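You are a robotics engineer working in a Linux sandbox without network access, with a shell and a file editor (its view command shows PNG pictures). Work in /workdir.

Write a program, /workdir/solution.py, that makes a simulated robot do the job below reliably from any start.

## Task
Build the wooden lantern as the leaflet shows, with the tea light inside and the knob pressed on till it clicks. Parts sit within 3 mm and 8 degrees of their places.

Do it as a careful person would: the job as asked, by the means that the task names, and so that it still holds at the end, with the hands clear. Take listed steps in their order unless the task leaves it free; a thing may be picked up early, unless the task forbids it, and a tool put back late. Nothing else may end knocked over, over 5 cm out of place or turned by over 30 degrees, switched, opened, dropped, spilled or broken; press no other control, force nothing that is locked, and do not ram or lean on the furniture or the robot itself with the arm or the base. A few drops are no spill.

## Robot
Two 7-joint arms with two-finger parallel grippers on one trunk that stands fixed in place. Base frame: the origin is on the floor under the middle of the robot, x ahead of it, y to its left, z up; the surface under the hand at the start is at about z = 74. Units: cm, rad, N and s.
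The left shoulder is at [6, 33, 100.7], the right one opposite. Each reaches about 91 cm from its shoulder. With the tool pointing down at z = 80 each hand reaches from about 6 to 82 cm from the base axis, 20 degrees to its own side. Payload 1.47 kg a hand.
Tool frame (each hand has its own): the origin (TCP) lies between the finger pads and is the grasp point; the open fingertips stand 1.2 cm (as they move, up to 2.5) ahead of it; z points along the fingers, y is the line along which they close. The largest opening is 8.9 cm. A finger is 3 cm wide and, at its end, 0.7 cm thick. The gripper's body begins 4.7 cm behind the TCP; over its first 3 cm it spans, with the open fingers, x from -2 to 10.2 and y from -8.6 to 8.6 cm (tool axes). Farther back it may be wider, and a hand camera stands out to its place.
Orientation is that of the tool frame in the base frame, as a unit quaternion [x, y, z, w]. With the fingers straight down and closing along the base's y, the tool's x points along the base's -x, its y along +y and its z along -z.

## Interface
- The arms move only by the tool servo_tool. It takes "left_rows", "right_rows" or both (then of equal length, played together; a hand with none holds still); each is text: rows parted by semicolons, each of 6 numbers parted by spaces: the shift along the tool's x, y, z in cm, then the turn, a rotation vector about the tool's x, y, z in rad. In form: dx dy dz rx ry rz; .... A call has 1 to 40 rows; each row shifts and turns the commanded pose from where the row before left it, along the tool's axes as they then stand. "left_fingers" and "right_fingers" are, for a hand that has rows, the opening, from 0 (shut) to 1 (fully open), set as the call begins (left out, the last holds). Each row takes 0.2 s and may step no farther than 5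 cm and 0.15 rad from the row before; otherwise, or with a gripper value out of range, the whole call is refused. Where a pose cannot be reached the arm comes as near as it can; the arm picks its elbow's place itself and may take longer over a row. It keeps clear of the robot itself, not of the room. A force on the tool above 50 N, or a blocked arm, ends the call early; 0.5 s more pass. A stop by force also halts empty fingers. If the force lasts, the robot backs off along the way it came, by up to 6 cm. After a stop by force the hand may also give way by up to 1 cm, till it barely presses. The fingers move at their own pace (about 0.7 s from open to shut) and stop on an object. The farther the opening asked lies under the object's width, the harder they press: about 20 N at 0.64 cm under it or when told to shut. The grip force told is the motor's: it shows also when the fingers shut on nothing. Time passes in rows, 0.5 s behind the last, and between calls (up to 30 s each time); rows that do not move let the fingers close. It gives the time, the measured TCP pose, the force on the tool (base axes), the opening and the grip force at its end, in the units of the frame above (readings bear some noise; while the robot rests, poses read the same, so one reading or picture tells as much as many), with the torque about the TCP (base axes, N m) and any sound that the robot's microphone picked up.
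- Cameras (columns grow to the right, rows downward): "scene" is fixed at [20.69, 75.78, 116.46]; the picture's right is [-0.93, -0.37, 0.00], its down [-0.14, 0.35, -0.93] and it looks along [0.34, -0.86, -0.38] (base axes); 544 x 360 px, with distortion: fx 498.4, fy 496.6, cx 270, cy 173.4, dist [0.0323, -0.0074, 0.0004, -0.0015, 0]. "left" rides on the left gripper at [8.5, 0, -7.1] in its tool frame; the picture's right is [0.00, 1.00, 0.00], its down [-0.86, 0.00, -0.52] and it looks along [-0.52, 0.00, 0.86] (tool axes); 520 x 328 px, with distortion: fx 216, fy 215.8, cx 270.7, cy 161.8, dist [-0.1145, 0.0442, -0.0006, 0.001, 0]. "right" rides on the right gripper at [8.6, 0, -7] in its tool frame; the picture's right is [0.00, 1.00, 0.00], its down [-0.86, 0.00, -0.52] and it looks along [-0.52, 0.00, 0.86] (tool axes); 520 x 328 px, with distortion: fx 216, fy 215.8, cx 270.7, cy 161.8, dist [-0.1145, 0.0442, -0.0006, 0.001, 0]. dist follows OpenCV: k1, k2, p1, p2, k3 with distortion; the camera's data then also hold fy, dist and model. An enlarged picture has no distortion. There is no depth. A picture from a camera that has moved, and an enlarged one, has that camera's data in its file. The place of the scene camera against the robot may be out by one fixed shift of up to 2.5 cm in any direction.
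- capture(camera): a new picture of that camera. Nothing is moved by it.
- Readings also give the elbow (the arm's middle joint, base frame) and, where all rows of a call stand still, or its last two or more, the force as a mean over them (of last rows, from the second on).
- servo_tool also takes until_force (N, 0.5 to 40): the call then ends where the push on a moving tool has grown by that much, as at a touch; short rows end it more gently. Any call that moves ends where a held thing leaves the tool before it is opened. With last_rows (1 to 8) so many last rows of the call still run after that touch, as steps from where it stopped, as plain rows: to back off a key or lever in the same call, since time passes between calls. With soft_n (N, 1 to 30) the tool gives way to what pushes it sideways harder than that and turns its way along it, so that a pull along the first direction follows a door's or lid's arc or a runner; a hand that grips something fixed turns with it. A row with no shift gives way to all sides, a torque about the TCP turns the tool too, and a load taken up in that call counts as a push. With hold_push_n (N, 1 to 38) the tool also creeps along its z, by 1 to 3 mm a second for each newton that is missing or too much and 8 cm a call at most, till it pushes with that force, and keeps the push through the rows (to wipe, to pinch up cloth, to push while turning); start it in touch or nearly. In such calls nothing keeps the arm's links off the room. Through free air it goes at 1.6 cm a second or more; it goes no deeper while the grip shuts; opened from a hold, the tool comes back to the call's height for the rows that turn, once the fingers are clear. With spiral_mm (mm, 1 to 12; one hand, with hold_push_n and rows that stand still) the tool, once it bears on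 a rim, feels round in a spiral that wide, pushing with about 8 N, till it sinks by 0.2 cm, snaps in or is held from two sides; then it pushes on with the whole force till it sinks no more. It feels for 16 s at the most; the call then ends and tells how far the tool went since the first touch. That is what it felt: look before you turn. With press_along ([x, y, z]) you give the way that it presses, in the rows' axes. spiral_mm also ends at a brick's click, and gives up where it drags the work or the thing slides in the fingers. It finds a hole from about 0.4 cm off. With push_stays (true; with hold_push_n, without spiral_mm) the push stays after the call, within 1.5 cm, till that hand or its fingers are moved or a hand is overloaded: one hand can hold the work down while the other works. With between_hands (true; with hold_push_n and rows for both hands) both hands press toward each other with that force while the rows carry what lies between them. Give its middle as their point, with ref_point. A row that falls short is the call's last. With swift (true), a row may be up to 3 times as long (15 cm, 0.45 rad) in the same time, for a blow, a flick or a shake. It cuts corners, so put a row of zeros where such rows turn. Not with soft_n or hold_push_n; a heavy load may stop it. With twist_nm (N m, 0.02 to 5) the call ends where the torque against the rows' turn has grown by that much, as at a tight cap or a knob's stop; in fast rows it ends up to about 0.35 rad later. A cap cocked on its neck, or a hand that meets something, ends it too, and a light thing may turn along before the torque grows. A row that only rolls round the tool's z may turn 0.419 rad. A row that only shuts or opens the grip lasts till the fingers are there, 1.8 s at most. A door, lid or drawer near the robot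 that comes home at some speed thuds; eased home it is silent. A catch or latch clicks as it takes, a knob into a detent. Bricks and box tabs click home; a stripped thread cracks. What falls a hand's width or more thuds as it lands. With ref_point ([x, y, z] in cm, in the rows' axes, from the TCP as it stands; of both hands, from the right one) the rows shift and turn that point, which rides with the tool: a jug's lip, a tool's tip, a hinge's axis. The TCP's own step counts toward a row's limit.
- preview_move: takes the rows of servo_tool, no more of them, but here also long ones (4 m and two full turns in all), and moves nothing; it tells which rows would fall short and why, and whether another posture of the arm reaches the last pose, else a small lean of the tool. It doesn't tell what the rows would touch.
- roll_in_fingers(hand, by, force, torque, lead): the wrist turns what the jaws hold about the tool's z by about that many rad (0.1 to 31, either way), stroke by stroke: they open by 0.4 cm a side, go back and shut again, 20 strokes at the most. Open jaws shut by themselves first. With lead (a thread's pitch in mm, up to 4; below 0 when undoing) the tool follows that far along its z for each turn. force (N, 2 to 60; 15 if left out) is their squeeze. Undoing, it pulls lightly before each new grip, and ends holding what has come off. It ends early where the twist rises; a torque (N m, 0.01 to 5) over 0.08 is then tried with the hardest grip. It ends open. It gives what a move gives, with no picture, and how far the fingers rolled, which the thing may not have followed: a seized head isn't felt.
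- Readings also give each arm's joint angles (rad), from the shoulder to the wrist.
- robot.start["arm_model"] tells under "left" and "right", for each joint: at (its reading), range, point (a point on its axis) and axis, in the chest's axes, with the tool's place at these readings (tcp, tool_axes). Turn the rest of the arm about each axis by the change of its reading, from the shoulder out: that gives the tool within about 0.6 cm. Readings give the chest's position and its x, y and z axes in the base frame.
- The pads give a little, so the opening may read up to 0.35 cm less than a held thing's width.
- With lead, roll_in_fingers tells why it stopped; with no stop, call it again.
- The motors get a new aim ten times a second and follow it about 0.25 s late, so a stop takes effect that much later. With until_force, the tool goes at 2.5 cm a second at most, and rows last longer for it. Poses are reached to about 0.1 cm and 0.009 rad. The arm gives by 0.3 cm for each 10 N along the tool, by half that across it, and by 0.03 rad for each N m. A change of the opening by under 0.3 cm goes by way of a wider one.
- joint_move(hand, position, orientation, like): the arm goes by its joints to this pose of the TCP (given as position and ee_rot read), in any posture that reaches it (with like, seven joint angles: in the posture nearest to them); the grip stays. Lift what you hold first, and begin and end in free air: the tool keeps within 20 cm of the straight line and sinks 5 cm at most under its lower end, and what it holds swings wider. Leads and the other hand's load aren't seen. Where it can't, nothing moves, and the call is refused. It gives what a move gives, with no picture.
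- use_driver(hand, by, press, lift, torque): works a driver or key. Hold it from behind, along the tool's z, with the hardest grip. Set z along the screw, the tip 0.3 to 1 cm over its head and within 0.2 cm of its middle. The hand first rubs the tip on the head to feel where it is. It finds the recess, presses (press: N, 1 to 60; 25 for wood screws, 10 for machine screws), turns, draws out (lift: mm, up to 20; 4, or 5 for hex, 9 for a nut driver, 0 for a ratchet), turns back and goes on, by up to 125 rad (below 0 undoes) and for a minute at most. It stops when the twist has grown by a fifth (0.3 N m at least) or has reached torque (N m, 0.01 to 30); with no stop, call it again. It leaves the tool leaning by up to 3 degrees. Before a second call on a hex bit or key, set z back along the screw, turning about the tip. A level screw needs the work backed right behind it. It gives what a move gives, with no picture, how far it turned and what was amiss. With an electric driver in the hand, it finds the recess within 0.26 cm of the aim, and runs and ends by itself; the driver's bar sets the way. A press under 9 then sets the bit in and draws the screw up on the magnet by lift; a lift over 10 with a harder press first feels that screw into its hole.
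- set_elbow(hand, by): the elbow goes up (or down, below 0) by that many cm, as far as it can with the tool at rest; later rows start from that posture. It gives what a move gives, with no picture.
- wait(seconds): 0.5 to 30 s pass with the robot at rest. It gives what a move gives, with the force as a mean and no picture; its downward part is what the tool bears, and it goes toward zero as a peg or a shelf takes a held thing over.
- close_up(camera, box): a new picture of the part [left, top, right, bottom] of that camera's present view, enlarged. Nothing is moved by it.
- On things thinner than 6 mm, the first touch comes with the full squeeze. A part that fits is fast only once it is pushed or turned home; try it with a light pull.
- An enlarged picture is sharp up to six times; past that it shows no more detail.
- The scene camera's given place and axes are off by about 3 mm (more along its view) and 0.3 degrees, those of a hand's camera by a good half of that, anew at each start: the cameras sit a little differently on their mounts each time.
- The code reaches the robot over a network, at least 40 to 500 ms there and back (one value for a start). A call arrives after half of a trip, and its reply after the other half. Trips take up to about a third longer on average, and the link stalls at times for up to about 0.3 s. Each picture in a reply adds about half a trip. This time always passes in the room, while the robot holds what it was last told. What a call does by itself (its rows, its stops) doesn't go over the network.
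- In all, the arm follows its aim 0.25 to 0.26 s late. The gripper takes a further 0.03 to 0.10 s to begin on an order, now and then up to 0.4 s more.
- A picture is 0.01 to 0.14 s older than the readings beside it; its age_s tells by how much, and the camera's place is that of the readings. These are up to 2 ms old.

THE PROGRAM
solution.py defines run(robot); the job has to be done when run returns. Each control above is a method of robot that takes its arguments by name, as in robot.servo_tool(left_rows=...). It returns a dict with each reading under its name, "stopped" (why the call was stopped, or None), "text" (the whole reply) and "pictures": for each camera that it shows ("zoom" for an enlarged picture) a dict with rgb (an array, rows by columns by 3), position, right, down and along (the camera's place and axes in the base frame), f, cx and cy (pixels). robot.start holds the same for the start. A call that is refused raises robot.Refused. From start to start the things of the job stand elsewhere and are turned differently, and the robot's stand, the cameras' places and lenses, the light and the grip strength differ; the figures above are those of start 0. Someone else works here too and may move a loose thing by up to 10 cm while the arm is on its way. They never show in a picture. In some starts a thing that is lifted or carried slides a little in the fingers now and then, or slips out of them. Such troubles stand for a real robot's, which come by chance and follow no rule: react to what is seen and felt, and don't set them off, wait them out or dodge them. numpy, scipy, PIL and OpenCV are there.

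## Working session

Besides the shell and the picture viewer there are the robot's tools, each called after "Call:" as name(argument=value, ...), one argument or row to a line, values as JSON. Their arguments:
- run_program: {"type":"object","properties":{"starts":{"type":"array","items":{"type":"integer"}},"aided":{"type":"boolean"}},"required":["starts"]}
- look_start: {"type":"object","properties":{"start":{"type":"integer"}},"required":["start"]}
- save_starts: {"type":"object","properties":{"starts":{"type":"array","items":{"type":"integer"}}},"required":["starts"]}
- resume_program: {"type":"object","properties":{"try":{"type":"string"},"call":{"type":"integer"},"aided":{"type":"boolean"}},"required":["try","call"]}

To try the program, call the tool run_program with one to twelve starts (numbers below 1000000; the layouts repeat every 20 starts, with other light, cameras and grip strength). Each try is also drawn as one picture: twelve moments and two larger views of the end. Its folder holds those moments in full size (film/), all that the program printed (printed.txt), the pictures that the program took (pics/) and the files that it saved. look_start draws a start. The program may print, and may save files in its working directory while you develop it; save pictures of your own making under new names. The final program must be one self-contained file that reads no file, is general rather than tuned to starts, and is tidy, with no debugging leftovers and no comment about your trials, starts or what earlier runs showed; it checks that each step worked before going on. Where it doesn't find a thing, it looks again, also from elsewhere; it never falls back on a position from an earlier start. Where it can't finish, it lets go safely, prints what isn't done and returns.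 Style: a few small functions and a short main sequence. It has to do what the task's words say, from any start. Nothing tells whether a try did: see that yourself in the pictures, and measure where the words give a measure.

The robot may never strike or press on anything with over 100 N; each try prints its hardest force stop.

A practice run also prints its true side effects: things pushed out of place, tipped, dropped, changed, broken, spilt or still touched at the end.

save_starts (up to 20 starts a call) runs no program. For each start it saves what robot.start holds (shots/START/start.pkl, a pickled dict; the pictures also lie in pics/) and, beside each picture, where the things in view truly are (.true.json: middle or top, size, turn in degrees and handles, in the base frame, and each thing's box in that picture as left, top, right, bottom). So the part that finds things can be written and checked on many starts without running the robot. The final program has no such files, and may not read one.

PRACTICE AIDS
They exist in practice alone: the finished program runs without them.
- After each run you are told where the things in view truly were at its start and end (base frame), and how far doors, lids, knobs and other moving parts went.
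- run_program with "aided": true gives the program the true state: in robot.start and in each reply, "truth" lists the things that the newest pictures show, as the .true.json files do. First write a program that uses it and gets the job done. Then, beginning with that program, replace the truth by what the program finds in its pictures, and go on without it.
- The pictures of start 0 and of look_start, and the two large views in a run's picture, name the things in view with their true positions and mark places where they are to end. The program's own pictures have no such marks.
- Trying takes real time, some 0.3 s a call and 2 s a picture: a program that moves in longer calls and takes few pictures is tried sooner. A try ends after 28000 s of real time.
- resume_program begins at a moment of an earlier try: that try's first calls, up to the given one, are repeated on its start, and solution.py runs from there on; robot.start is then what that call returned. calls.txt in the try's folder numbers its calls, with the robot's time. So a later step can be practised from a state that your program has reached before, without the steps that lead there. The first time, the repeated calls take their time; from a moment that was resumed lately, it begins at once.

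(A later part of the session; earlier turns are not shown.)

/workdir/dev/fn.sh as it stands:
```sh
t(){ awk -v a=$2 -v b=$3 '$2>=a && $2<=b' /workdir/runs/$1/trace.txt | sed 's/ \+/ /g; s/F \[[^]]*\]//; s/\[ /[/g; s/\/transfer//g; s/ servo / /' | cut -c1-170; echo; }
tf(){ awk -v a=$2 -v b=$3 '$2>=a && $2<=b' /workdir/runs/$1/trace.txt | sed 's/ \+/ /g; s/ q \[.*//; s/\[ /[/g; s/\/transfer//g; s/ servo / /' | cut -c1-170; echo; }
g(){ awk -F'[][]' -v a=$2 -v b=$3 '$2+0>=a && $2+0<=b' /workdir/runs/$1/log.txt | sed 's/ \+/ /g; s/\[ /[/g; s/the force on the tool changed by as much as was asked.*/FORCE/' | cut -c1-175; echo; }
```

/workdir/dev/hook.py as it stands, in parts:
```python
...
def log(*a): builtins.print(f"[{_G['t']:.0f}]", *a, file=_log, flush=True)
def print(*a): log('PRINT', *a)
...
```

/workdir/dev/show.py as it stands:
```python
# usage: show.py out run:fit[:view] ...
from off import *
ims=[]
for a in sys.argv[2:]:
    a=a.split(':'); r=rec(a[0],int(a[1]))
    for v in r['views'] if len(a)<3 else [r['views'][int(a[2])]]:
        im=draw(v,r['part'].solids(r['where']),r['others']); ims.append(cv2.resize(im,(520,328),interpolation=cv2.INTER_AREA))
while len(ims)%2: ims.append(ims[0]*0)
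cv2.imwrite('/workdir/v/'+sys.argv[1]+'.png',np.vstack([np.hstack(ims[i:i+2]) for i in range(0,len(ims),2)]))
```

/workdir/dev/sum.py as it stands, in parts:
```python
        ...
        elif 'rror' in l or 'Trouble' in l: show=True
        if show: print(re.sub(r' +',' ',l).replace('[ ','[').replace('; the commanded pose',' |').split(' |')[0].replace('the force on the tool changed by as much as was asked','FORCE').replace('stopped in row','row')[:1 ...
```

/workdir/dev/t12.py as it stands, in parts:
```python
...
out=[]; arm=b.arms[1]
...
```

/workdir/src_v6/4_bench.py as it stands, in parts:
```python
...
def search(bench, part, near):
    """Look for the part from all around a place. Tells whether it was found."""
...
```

```bash
cd /workdir/dev; . ./fn.sh; g 026_start58 1100 1330 | grep -E "plan|take_aim|refit|PRINT" | cut -c1-165 | sed 's/tyaw//; s/ttilt//; s/stopped in//'; python3 show.py a 026_start53:107 026_start53:121 026_start53:126 026_start53:106
```

```text
[1142] fit#95 call 546 refit_lantern base r s=0.83 d=[-0.03 -0. 0.01] [-0.1 0. -0.1] at [54.43 -6.5 75.78] tilt 0 err [-0.07 0. -0.02]  -86.0  0
[1142] plan panel r w7.3 cost 44 seat pick [39 -14 77] yaw 133 lean -45 [33 50 47 52 -146] put [54 -4 91] yaw 93 lean 45 [45 17 44 54 -68] call 546
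[1168] fit#97 call 560 take_aim panel r s=0.98 d=[0.01 0.1 -0.06] [-0.1 -0.2 -0. ] at [54.03 -2.11 93.93] tilt 0 err [-0.07 0.09 -0.07]  3.0  1
[1168] fit#98 call 560 take_aim base r s=0.71 d=[0.05 -0.18 0. ] [0. -0. -0.6] at [54.48 -6.68 75.78] tilt 0 err [-0.02 -0.18 -0.02]  -86.0  0
[1176] fit#99 call 568 take_aim panel r s=0.98 d=[-0. 0.02 -0.02] [-0.4 -0.1 0. ] at [54.43 -2.44 94.22] tilt 0 err [-0.07 0.06 -0.08]  3.0  0
[1176] fit#100 call 568 take_aim base r s=0.70 d=[-0.01 -0.01 0. ] [0. 0. -0.2] at [54.46 -6.68 75.78] tilt 0 err [-0.04 -0.18 -0.02]  -86.0  0
[1183] fit#101 call 574 take_aim panel r s=0.98 d=[-0. -0.01 -0.02] [-0.2 -0. 0. ] at [54.38 -2.64 94.21] tilt 0 err [-0.02 0.06 0.01]  3.0  0
[1183] fit#102 call 574 take_aim base r s=0.67 d=[0.01 -0.01 0. ] [0. -0. 0.] at [54.48 -6.7 75.79] tilt 0 err [-0.02 -0.2 -0.01]  -86.0  0
[1195] fit#103 call 586 take_aim panel r s=0.98 d=[0.01 -0. 0.02] [-0. -0.1 -0. ] at [54.15 -2.51 94.17] tilt 0 err [-0.05 0.09 -0.03]  3.0  1
[1195] fit#104 call 586 take_aim base r s=0.69 d=[0. -0.02 0. ] [0. -0. -0.] at [54.48 -6.72 75.79] tilt 0 err [-0.02 -0.22 -0.01]  -86.0  0
[1202] fit#105 call 591 take_aim panel r s=0.97 d=[-0.02 -0.02 0.01] [-0.1 0. 0. ] at [54.23 -2.42 94.01] tilt 0 err [-0.07 0.08 0.01]  3.0  0
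[1202] fit#106 call 591 take_aim base r s=0.71 d=[0.01 -0.05 0. ] [0. 0. -0.1] at [54.49 -6.77 75.79] tilt 0 err [-0.01 -0.27 -0.01]  -86.0  0
[1208] fit#107 call 596 take_aim panel r s=0.98 d=[0. -0.01 0. ] [-0.1 -0. 0. ] at [54.38 -2.43 94.09] tilt 0 err [-0.02 0.07 -0.01]  3.0  1
[1208] fit#108 call 596 take_aim base r s=0.72 d=[-0.03 0.07 0. ] [0. 0. -0.] at [54.46 -6.7 75.8 ] tilt 0 err [-0.04 -0.2 -0. ]  -86.0  0
[1214] fit#109 call 601 take_aim panel r s=0.98 d=[0.04 0. 0.02] [0.1 -0. -0. ] at [54.26 -2.55 94.15] tilt 0 err [-0.04 0.05 -0.05]  3.0  1
[1214] fit#110 call 601 take_aim base r s=0.71 d=[0.03 -0.02 0. ] [0. -0. -0.] at [54.5 -6.72 75.8 ] tilt 0 err [-0. -0.22 -0. ]  -86.0  0
[1220] fit#111 call 606 take_aim panel r s=0.98 d=[0. 0.02 -0.03] [0.1 0. 0. ] at [54.22 -2.4 93.99] tilt 0 err [0.02 0.1 -0.01]  2.0  0
[1220] fit#112 call 606 take_aim base r s=0.72 d=[0. 0.02 0.01] [0. -0. -0.1] at [54.5 -6.7 75.8] tilt 0 err [-0. -0.2 0. ]  -86.0  0
[1239] PRINT Trying again: the panel does not go into its seat
[1259] fit#114 call 625 refit_lantern base r s=0.85 d=[-0.02 0.22 0.07] [-0.1 -0. 0.9] at [54.48 -6.49 75.83] tilt 0 err [-0.02 0.01 0.03]  -86.0  0
[1259] plan panel r w7.3 cost 53 seat pick [40 -15 77] yaw -47 lean 30 [31 41 38 37 51] put [54 -4 90] yaw -87 lean -60 [45 12 58 63 126] call 625
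[1284] fit#116 call 637 take_aim panel r s=0.98 d=[-0.08 0.03 -0.35] [0.1 -0.2 0.5] at [54.02 -2.21 93.97] tilt 1 err [-0.08 -0.01 -0.03]  4.0  1
[1284] fit#117 call 637 take_aim base r s=0.81 d=[-0.06 -0.06 0. ] [-0.1 -0.1 -0.2] at [54.42 -6.54 75.84] tilt 0 err [-0.08 -0.04 0.04]  -86.0  0
[1295] fit#118 call 648 take_aim panel r s=0.99 d=[-0.02 0.03 -0.02] [-0.1 -0.1 0.1] at [54.13 -2.26 94.06] tilt 0 err [-0.17 0.04 -0.04]  3.0  1
[1295] fit#119 call 648 take_aim base r s=0.78 d=[-0.02 0.04 0. ] [-0. -0. 0.] at [54.4 -6.5 75.84] tilt 0 err [-0.2 -0. 0.04]  -86.0  0
```

View /workdir/v/a.png

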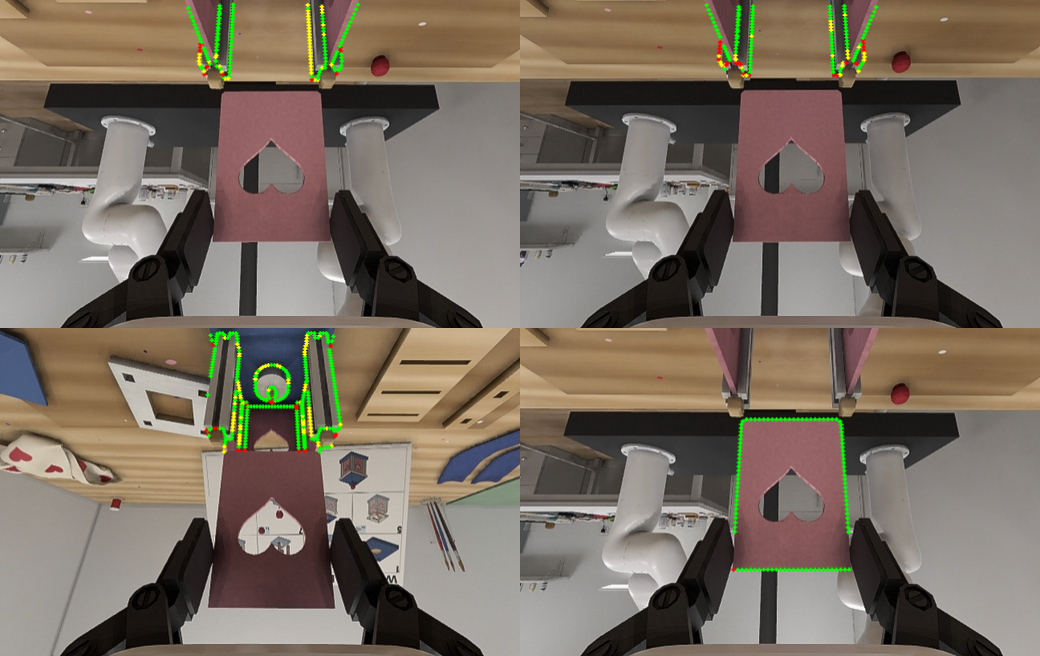

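```bash
cd /workdir/dev; . ./fn.sh; g 026_start64 1660 2050 | cut -c1-165 | sed 's/tyaw//; s/ttilt//; s/stopped in//' | grep -v "examine base"; g 026_start64 890 1100 | grep -E "plan|refit|stop|PRINT"| cut -c1-165 | sed 's/tyaw//; s/ttilt//; s/stopped in//'; cat > ent3.py <<'EOF'
import sys,re
for r in sys.argv[1:]:
    cur=None; out=[]
    for l in open(r+'/log.txt'):
        m=re.search(r'plan (\w+).* w([\d.]+) cost \d+ (seat|rest) .* put \[(.*?)\] yaw \S+ lean (\S+)',l)
        if m: cur=[m[1],m[2],int(m[5]),0]; out.append(cur)
        if cur and ' take_aim base' in l: cur[3]+=1
    for c in out:
        if c[0]=='panel' and c[3] and abs(c[2])>25: print(c[2],c[1],c[3])
EOF
python3 ent3.py ../runs/02[0-6]_start* | sort -n | awk '{printf "l%s/w%s/n%s  ",$1,$2,$3}'
```

```text
[1668] SOUND thud 785 cross/travel/enter
[1668] DROP knob [42.35 -8.69 92.83]
[1672] PRINT Trying again: the knob slipped out of the fingers
[1678] fit#163 call 792 examine knob r s=0.00 d=[0. 0. 0.] [0. 0. -0.] at [42.35 -8.71 92.8 ] tilt 0 err [2.35 -4.31 16.7 ]  -166.0  90 of 20 first 0.00
[1698] fit#164 call 802 identify knob r s=0.94 d=[0.01 -0.16 -0.06] [17.6 120.6 -93.9] at [40.02 -4.46 76.01] tilt 101 err [0.02 -0.06 -0.09]  -166.0  90 of
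[1698] identify knob near [42.35 -8.71 92.8 ] s=0.83 at [39.99 -4.42 76.04] z [0.04 -0.91 0.42] err [-0.01 -0.02 -0.06]  -166.0  90 cpu 23
[1741] fit#165 call 809 examine knob r s=0.98 d=[0.03 -0.01 0.11] [20.5 2.5 9.3] at [40.01 -4.42 76.15] tilt 86 err [0.01 -0.02 0.05]  -166.0  90 of 20 firs
[1756] PRINT Putting off: the knob is hard to take where it lies
[1756] fit#166 call 814 refit_lantern base r s=0.96 d=[-0.02 0.04 0.01] [-0.1 0. -0.1] at [47.86 2.07 75.79] tilt 0 err [0.06 0.07 -0.01]  -74.0  0
[1775] fit#167 call 820 examine knob r s=1.00 d=[-0.02 0. -0. ] [-0.8 0.6 2.3] at [39.99 -4.42 76.13] tilt 89 err [-0.01 -0.02 0.03]  -166.0  90 of 20 first
[1791] fit#168 call 825 refit_lantern base r s=0.95 d=[-0. -0.01 0.01] [-0.1 0. 0. ] at [47.86 2.06 75.79] tilt 0 err [0.06 0.06 -0.01]  -74.0  0
[1791] plan knob r w2.48 cost 165 rest pick [40 -5 78] yaw 104 lean 37 [35 26 48 40 -53] put [52 -29 78] yaw 270 lean -52 [44 -16 44 66 145] call 825
[1818] stop 827 travel/take/transfer [40.35, -5.5, 89.85] [-0.5, -0.7, 1.0]  row 18 (right hand): FORCE
[1821] PRINT Trying again: the right arm was stopped on its way:  row 18 (right hand): FORCE
[1840] fit#169 call 835 examine knob r s=1.00 d=[0.01 0. 0.02] [-0.8 0.8 -0. ] at [40. -4.42 76.16] tilt 89 err [-0. -0.02 0.06]  -166.0  90 of 20 first 1.0
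[1854] fit#170 call 840 refit_lantern base r s=0.96 d=[0.02 0.02 0.01] [-0.2 0.1 0.3] at [47.88 2.07 75.79] tilt 0 err [0.08 0.07 -0.01]  -74.0  0
[1854] plan knob l w2.48 cost 161 rest pick [40 -5 78] yaw 104 lean 37 [59 -54 10 92 -18] put [37 -26 78] yaw 45 lean -52 [58 -48 47 65 -121] call 840
[1888] stop 844 travel/take/transfer [40.3, -5.49, 89.85] [-0.6, 0.8, 1.0]  row 20 (left hand): FORCE
[1891] PRINT Trying again: the left arm was stopped on its way:  row 20 (left hand): FORCE
[1898] fit#171 call 852 examine knob l s=0.87 d=[-0.14 -0.08 0.06] [-0.4 1.9 0.6] at [39.86 -4.5 76.2 ] tilt 90 err [-0.14 -0.1 0.1 ]  -166.0  90 of 20 firs
[1911] fit#172 call 857 refit_lantern base l s=0.91 d=[-0.12 -0.13 0.02] [-0.2 0.1 0.1] at [47.75 1.94 75.8 ] tilt 0 err [-0.05 -0.06 -0. ]  -74.0  0
[1911] plan knob r w2.48 cost 163 rest pick [40 -6 78] yaw -75 lean -52 [36 18 58 55 143] put [53 -29 78] yaw 135 lean 38 [52 -5 18 77 -28] call 857
[1948] fit#173 call 862 take knob r s=1.00 d=[0.14 0.05 0. ] [0. 0. -0.5] at [39.99 -4.45 76.14] tilt 90 err [-0.01 -0.05 0.04]  -166.0  90
[1968] stop 871 set_down/transfer/transfer [53.28, -28.59, 77.81] [-0.6, -1.5, 0.5]  row 14 (right hand): FORCE
[1980] fit#174 call 877 examine knob r s=1.00 d=[0. 0.08 -0.36] [-0.4 0.5 0.7] at [52.23 -27.45 76.18] tilt 0 err [0.03 0.05 -0.02]  -34.0  0 of 20 first 1.
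[1992] fit#175 call 882 refit_lantern base r s=0.90 d=[0.19 0.15 0.04] [-0.1 0.1 0.2] at [47.95 2.09 75.82] tilt 0 err [0.05 -0.01 0.02]  -73.0  0
[1992] plan knob r w2.48 cost 0 seat pick [52 -27 78] yaw 194 lean -0 [39 7 0 33 7] put [48 2 96] yaw 217 lean 0 [51 40 0 65 -3] call 882
[1999] fit#176 call 885 take knob r s=0.96 d=[0.03 0.01 -0. ] [-0. 0. -0.] at [52.25 -27.44 76.21] tilt 0 err [0.05 0.06 0.01]  -34.0  0
[2015] fit#177 call 895 take_aim knob r s=1.00 d=[-0.05 -0.01 0.06] [-0.2 0.2 -0. ] at [47.91 2.14 96.99] tilt 0 err [0.01 0.04 -0.01]  -10.0  1
[2015] fit#178 call 895 take_aim base r s=0.94 d=[0.01 0.02 0. ] [-0.1 0. -0. ] at [47.96 2.11 75.82] tilt 0 err [0.06 0.01 0.02]  -73.0  0
[2023] SOUND snap 900 press_home/seat_load/transfer
[2034] fit#179 call 907 examine knob r s=1.00 d=[-0.04 -0.02 -0.04] [-0.2 -0.1 0.2] at [47.96 2.13 94.09] tilt 0 err [0.06 0.03 -0.01]  -10.0  0 of 20 first
[2034] PRINT The lantern is built.
[2041] end real 2212 cpu 425

[901] fit#84 call 440 refit_lantern base l s=0.65 d=[-0.02 -0.01 0. ] [0. -0. -0.1] at [49.75 3.53 75.78] tilt 0 err [-0.15 -0.07 -0.02]  -90.0  0 of 28 fir
[901] plan panel l w0 cost 271 rest pick [56 16 79] yaw -60 lean 20 [40 -16 22 22 112] put [52 13 79] yaw -60 lean 20 [37 -20 22 18 117] call 440
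[973] fit#87 call 456 refit_lantern base l s=0.50 d=[-1.8 -1.52 0.05] [0. 0. 15.1] at [47.95 2.01 75.83] tilt 0 err [-0.15 -0.09 0.03]  -75.0  0 of 28 first
[973] fit#88 call 456 refit_lantern base l s=0.78 d=[-1.85 -1.52 0.01] [0. -0. 15.1] at [47.9 2. 75.79] tilt 0 err [-0.2 -0.1 -0.01]  -75.0  0 of 27 first 0
[973] plan panel r w7.3 cost 144 rest pick [45 12 78] yaw -70 lean 18 [50 57 28 44 26] put [52 -23 78] yaw -45 lean 0 [39 12 0 33 123] call 456
[1037] stop 468 set_down/transfer/transfer [52.0, -23.18, 77.04] [0.3, -0.1, 0.5]  row 13 (right hand): FORCE
[1053] fit#91 call 478 refit_lantern base r s=0.84 d=[-0.04 0.04 0.02] [-0. 0. 1.4] at [47.86 2.04 75.8 ] tilt 0 err [0.06 0.04 0. ]  -74.0  0
[1053] plan panel r w7.3 cost 50 seat pick [57 -29 77] yaw -45 lean -52 [61 -9 22 100 151] put [50 3 91] yaw 16 lean 37 [37 44 37 17 138] call 478
l-60/w0.4/n1  l-60/w7.3/n1  l-60/w7.3/n2  l-52/w7.3/n1  l-30/w0.4/n1  l-30/w0.4/n1  l-30/w0.4/n2  l-30/w7.3/n1  l30/w0.4/n1  l30/w7.3/n1  l37/w7.3/n1  l37/w7.3/n1  l37/w7.3/n1  l37/w7.3/n1  l37/w7.3/n1  l37/w7.3/n1  l37/w7.3/n2  l37/w7.3/n6  l38/w7.3/n1  l38/w7.3/n1  l38/w7.3/n1  l38/w7.3/n1  l38/w7.3/n1  l45/w0.4/n1  l45/w7.3/n1  l45/w7.3/n1  l45/w7.3/n1  l45/w7.3/n1  l45/w7.3/n1  l45/w7.3/n1  l45/w7.3/n1  l45/w7.3/n1  l45/w7.3/n1  l45/w7.3/n1  l45/w7.3/n2  l45/w7.3/n6  l45/w7.3/n6  l45/w7.3/n8  l45/w7.3/n8  l52/w0.4/n1  l52/w7.3/n3  l53/w7.3/n1  l53/w7.3/n2  l60/w7.3/n1  l60/w7.3/n1  
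```

```bash
cd /workdir; ls; wc -l src/*; cat mk.sh; cat dev/fn.sh; cat dev/ed.py
```

```text
__pycache__
dev
mk.sh
pics
runs
shots
solution.py
src
src_v1
src_v2
src_v3
src_v4
src_v5
src_v6
start0
v
  221 src/1_geo.py
  277 src/2_vision.py
  233 src/3_arm.py
  257 src/4_bench.py
  258 src/5_plan.py
  314 src/6_build.py
 1560 total
#!/bin/sh
cd /workdir; cat src/[1-9]_*.py "$@" > solution.py; python3 -m py_compile solution.py
t(){ awk -v a=$2 -v b=$3 '$2>=a && $2<=b' /workdir/runs/$1/trace.txt | sed 's/ \+/ /g; s/F \[[^]]*\]//; s/\[ /[/g; s/\/transfer//g; s/ servo / /' | cut -c1-170; echo; }
tf(){ awk -v a=$2 -v b=$3 '$2>=a && $2<=b' /workdir/runs/$1/trace.txt | sed 's/ \+/ /g; s/ q \[.*//; s/\[ /[/g; s/\/transfer//g; s/ servo / /' | cut -c1-170; echo; }
g(){ awk -F'[][]' -v a=$2 -v b=$3 '$2+0>=a && $2+0<=b' /workdir/runs/$1/log.txt | sed 's/ \+/ /g; s/\[ /[/g; s/the force on the tool changed by as much as was asked.*/FORCE/' | cut -c1-175; echo; }
def sub(f,a,b):
    s=open('/workdir/src/'+f).read(); assert s.count(a)==1,(f,a[:60],s.count(a)); open('/workdir/src/'+f,'w').write(s.replace(a,b))
def between(f,a,b,new):
    s=open('/workdir/src/'+f).read(); i=s.index(a); j=s.index(b,i+1) if b else len(s); open('/workdir/src/'+f,'w').write(s[:i]+new+s[j:])
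```

```bash
cd /workdir; cat src/6_build.py
```

```text
# ---------------------------------------------------------------- taking and seating

IN_HAND = (0.15, 0.1, 0.15, 0.004, 0.03, 0.004)
SLIDES = list(itertools.product((0, 0.8, 1.6), (0, 10, -10, 20, -20)))
BUDGETS = (50, 200, 350, DEAREST, DEAREST)
NUDGES = [(0, 0), (0.09, 0.09), (-0.09, -0.09), (0, 0), (-0.15, 0.18), (0.15, -0.18), (0.2, 0.27), (-0.2, -0.27)]


def height_over(bench, part, seat):
    """How high the part stands over its seat; None where it is not in line with it."""
    offset = inv(bench.lantern.pose @ seat) @ part.pose
    x, y, height = part.middle(offset) - part.centre
    upright = abs(offset[2, 2]) if part.kind in REVERSIBLE else offset[2, 2]
    leaning = upright < np.cos(np.radians(2.5 if part.kind == 'post' else 7))
    aside = max(abs(x) / 2, abs(y), 4.5 * abs(offset[1, 0])) if part.kind == 'panel' else np.hypot(x, y)
    return None if leaning or aside > 0.4 else height


def take(bench, part, way):
    """Look once more at the part from just above it, and grip it.

    Where that look disagrees twice with the same closer examination, the part is taken to be hidden from there.
    """
    arm, width, part.pose, goal = way.arm, way.pinch.width, way.source, way.source @ way.grasp
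    above = part.points()[:, 2].max() + 4.3 - goal[2, 3]
    arm.travel(shifted(goal, above * backward(goal)), bench.around(), min(width + SPARE, OPEN))
    where, score = fit([arm.view(framing(part))], part, part.pose, FLAT, bench.around(part))
    if score > 0.5:
        part.pose, goal = where, where @ way.grasp
    elif norm(part.middle() - part.doubted_at) > 0.5:
        part.doubted_at = part.middle()
        raise Trouble(f'the {part.kind} is not where it was')
    touched = arm.move(goal, 0.5, until_force=5)
    if norm((arm.pose - goal)[:3, 3]) > (0.25 if touched else 0.8):
        raise Trouble(f'the hand met something on its way to the {part.kind}')
    arm.settle(goal, (0, 0, 0), (0.08, 0.08, 0.06))
    arm.grip(max(width - 1.3, 0))
    if abs(arm.opening - width) > min(0.35, 0.6 * width):
        raise Trouble(f'the fingers did not close on the {part.kind}')
    arm.load, arm.held, arm.width = part, inv(way.grasp), arm.opening


def lift(arm):
    """Draw the load up gently; one that does not come is left as it was."""
    start, kind = arm.aim, arm.load.kind
    if arm.move(shifted(start, 2 * backward(start)), 0.3, until_force=12):
        arm.move(start, 0.3)
        arm.load = None
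        raise Trouble(f'the {kind} is caught')


def take_aim(bench, arm):
    """Measure how the load sits in the fingers and where the lantern stands; step back if the load hides it."""
    part, lantern, pads = arm.load, bench.lantern, arm.pose @ pose((0, 0, 1.2))
    views, best = [arm.view(np.r_[framing(part, 1.5), framing(lantern)])], 0.45
    found = None
    for sunk, turn in SLIDES:
        guess = raised(pads @ spin(turn, 1) @ inv(pads) @ part.pose, -sunk)
        where, score = fit(views, part, guess, IN_HAND, bench.around(part), pads)
        if score > best:
            found, best = where, score + 0.08
        if best > 0.85:
            break
    if found is None:
        raise Trouble(f'the {part.kind} is not in the fingers as it was')
    part.pose, arm.held = found, inv(arm.pose) @ found
    where, score = fit(views, lantern, lantern.pose, FLAT, bench.around(lantern))
    if score > 0.5:
        lantern.pose = where
        return
    hover = inv(lantern.pose) @ arm.aim
    arm.travel(shifted(arm.aim, (*-5 * arm.aim[:2, 0], 3)), bench.around(part))
    if not refit_lantern(bench, [arm.view(framing(lantern, 2))]):
        raise Trouble('the lantern is not as it was')
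    arm.travel(lantern.pose @ hover, bench.around(part))


def dip(arm, goal, entry):
    """Go down into the mouth of a seat. A post, whose hole is tight, goes round in small circles on the way."""
    if arm.load.kind == 'post':
        circles = [shifted(goal, (0.13 * np.cos(k), 0.13 * np.sin(k), entry + 0.1 - 0.05 * k)) for k in range(1, 14)]
        arm.play(circles + [raised(goal, entry - 0.6), raised(goal, entry - 0.7)], until_force=12)
    else:
        arm.move(raised(goal, max(entry - 0.9, 0)), 0.1, until_force=5)


def enter(bench, arm, seat):
    """Feel the load into the mouth of its seat. Gives the tool's pose for the load being home."""
    kind, entry = arm.load.kind, HANDLING[arm.load.kind].entry
    arm.travel(raised(bench.lantern.pose @ seat @ inv(arm.held), entry + 1.8), bench.around(arm.load))
    for x, y in NUDGES:
        take_aim(bench, arm)
        goal = bench.lantern.pose @ seat @ pose((0 if kind == 'panel' else x, y, 0)) @ inv(arm.held)
        arm.move(raised(goal, entry + 1), 0.6, until_force=6)
        if not arm.settle(raised(goal, entry + 0.25), arm.held[:3, 3], (0.05, 0.05, 0.2)):
            dip(arm, goal, entry)
        if arm.pose[2, 3] - goal[2, 3] < entry - 0.35:
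            return goal
        arm.glide(arm.line(raised(goal, entry + 1.8), 0.6))
    raise Trouble(f'the {kind} does not go into its seat')


def lower(arm, goal):
    """Go down to a pose, and on after a light touch."""
    for _ in range(4):
        if not arm.move(goal, 0.4, until_force=8):
            return


def press_home(arm, goal):
    """Push the load down until it bears on its seat; the knob, until it clicks."""
    if arm.aim[2, 3] - goal[2, 3] > 0.5:
        lower(arm, raised(goal, 0.3))
    for depth in np.arange(0.4, 3, 0.3):
        stopped = arm.move(raised(goal, -depth), 0.12, until_force=35)
        if stopped or arm.read('wrist_force')[2] > HANDLING[arm.load.kind].press or 'snap' in arm.heard:
            break
    arm.move(raised(goal, arm.pose[2, 3] - goal[2, 3]), 0.3)


def straighten(arm, home):
    """Set a post upright that leans in its hole."""
    foot, axis = arm.load.pose[:3, 3], arm.load.pose[:3, 2]
    if arm.load.kind == 'post' and norm(foot - home[:3, 3]) < 0.8 and axis[2] > 0.95:
        arm.move(pose(foot, np.cross(axis, (0, 0, 1))) @ pose(-foot) @ arm.aim, 0.2, until_force=6)


def seat_load(bench, arm, target):
    """Bring the load into its seat. One that is in the seat's mouth already is only pushed on."""
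    home = bench.lantern.pose @ target.seat
    straighten(arm, home)
    height, short = height_over(bench, arm.load, target.seat), target.pose[2, 3] - home[2, 3]
    if height is not None and height < HANDLING[arm.load.kind].entry - 0.2:
        goal = raised(arm.aim, -height)
    else:
        lift(arm)
        goal = enter(bench, arm, target.seat)
    if short > 1:
        lower(arm, raised(goal, short))
    else:
        press_home(arm, goal)


def set_down(bench, arm, where):
    goal = where @ inv(arm.held)
    arm.travel(raised(goal, 2), bench.around(arm.load))
    arm.move(raised(goal, -0.6), 0.2, until_force=4)


def put_back(bench, arm, where):
    """Set the load down where it was; failing that, lower it until it bears on something."""
    for _ in range(2):
        with contextlib.suppress(Trouble, arm.robot.Refused):
            return arm.load and set_down(bench, arm, where)
    if arm.load:
        arm.move(raised(arm.aim, TABLE - arm.load.points()[:, 2].min()), 0.4, until_force=4)


def let_go(arm):
    """Open the fingers, and draw them back."""
    arm.load = None
    arm.grip(min(arm.opening + 1.2, OPEN))
    arm.glide(arm.line(arm.within_reach(shifted(arm.aim, 5 * backward(arm.aim))), 1.0))


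def shove(bench, arm, way):
    """Set the fingertips down behind a part, and push it along."""
    start, shift = way.source @ way.grasp, (way.target.pose - way.source)[:3, 3]
    arm.travel(shifted(start, 4 * backward(start)), bench.around(), SPARE)
    arm.move(raised(start, -0.1), 0.3, until_force=2)
    arm.move(shifted(arm.aim, shift * (1 + 0.8 / norm(shift))), 0.4, until_force=6)
    arm.move(shifted(arm.aim, -0.5 * shift / norm(shift)), 0.3)


def transfer(planner, way):
    """Carry out a plan. If it fails, note at which end, and put down a part that is still in the fingers."""
    bench, part = planner.bench, planner.part
    arm, lay_on_lantern = bench.use(way.arm), bench.on_lantern(part)
    try:
        if way.pinch is SHOVE:
            shove(bench, arm, way)
            part.pose = way.target.pose
            part.failures.append((arm, way.source @ way.grasp))
            return
        take(bench, part, way)
        way = way._replace(source=part.pose)
        if way.target.seat is None:
            lift(arm)
            set_down(bench, arm, way.target.pose)
            part.moves += 1
        else:
            seat_load(bench, arm, way.target)
            part.pose = bench.lantern.pose @ way.target.seat
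    except (Trouble, arm.robot.Refused):
        part.failures.append((arm, (way.target.pose if arm.load else way.source) @ way.grasp))
        if arm.load:
            put_back(bench, arm, planner.refuge(way) if lay_on_lantern else way.source)
        raise
    finally:
        let_go(arm)


# ---------------------------------------------------------------- the job

def make_room(bench, seat):
    """Set the knob aside while it is easy to reach, if the lantern is going to stand in the way of it."""
    knob = next(part for part in bench.parts if part.kind == 'knob')
    for _ in range(4):
        try:
            locate(bench, knob)
            planner = Planner(bench, knob, seat)
            way = norm(knob.middle() - bench.lantern.middle()) < 14 and planner.detour()
            if not way:
                return
            transfer(planner, way)
        except (Trouble, bench.robot.Refused) as trouble:
            print('Trying again:', trouble)


def is_home(bench, part, seat):
    height = height_over(bench, part, seat)
    return height is not None and height < 0.25 and (part.kind != 'knob' or any('snap' in a.heard for a in bench.arms))


def bring_home(bench, part, seat):
    """Work on a part until it is seen in its seat. Tells whether that came about."""
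    for attempt in range(10):
        try:
            locate(bench, part)
            if is_home(bench, part, seat):
                return True
            if attempt or part.put_off:
                bench.upset = True
                locate(bench, bench.lantern)
            planner = Planner(bench, part, seat)
            transfer(planner, planner.plan(max(BUDGETS[part.put_off], 350 * bench.on_lantern(part))))
        except Stuck as trouble:
            print('Putting off:', trouble)
            break
        except (Trouble, bench.robot.Refused) as trouble:
            print('Trying again:', trouble)
    return False


def install(bench, kind, seats):
    """Fill one of the seats with a part of that kind. One that is hard to take waits, and so does the seat it lies by."""
    def appeal(seat):
        where = bench.lantern.pose @ seat
        room = min([distances(apply(p.pose, skin(p.shape)), part.solids(where)).min() for p in others] + [3])
        return room + 10 * (norm(part.middle() - part.middle(where)) < 3)

    part, *others = sorted((p for p in bench.parts if p.kind == kind),
                           key=lambda p: (p.put_off, not bench.on_lantern(p), p.pose[0, 3]))
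    if part.put_off == len(BUDGETS):
        raise Trouble(f'the {kind} could not be put in')
    seat = max(seats, key=appeal)
    if bring_home(bench, part, seat):
        bench.fasten(part, seat)
    else:
        part.put_off += 1


def go_over(bench):
    """After a mishap, once nothing lies on the lantern, count each post or panel that has left its seat as loose."""
    if bench.upset and not any(map(bench.on_lantern, bench.parts)) and all(p.kind != 'frame' for p in bench.built):
        bench.upset = False
        for part in [p for p in bench.built if p.kind in ('post', 'panel')]:
            seat = bench.loosen(part)
            with contextlib.suppress(Trouble, bench.robot.Refused):
                if examine(bench, part) and is_home(bench, part, seat):
                    bench.fasten(part, seat)


def steps(lantern):
    """The leaflet's steps: the seats on the base for each kind of part, with the far ones first."""
    def far_first(seats):
        return sorted(seats, key=lambda T: -norm((lantern.pose @ T)[:2, 3] - (0, 33)))

    deck = BASE_TOP + POST
    return {'tea light': [pose((0, 0, BASE_TOP - RECESS))],
            'post': far_first(pose((x, y, BASE_TOP)) for x, y in HOLES),
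            'panel': far_first(spin(yaw) @ pose((0, PITCH, BASE_TOP)) for yaw in range(0, 360, 90)),
            'frame': [pose((0, 0, deck))],
            'roof': [pose((0, 0, deck + FRAME - EAVE))],
            'knob': [pose((0, 0, deck + FRAME - EAVE + BLOCK))]}


def build(bench):
    """Work on the first of the leaflet's steps that has a free seat, until there is none."""
    leaflet = steps(bench.lantern)
    make_room(bench, leaflet['knob'][0])
    for _ in range(50):
        free = [(kind, T) for kind in leaflet for T in leaflet[kind] if all(T is not U for U in bench.built.values())]
        if not free:
            return
        install(bench, free[0][0], [T for kind, T in free if kind == free[0][0]])
        go_over(bench)
    raise Trouble('the parts do not stay in their seats')


def run(robot):
    bench = Bench(robot)
    try:
        prepare(bench)
        build(bench)
        print('The lantern is built.')
    except (Trouble, robot.Refused) as trouble:
        left = [part.kind for part in bench.parts if part is not bench.lantern]
        print(f'Not done: {trouble}. Not in place:', ', '.join(left) or 'all parts')
    for arm in bench.arms:
        with contextlib.suppress(Trouble, robot.Refused):
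            park(arm, bench.around())
```

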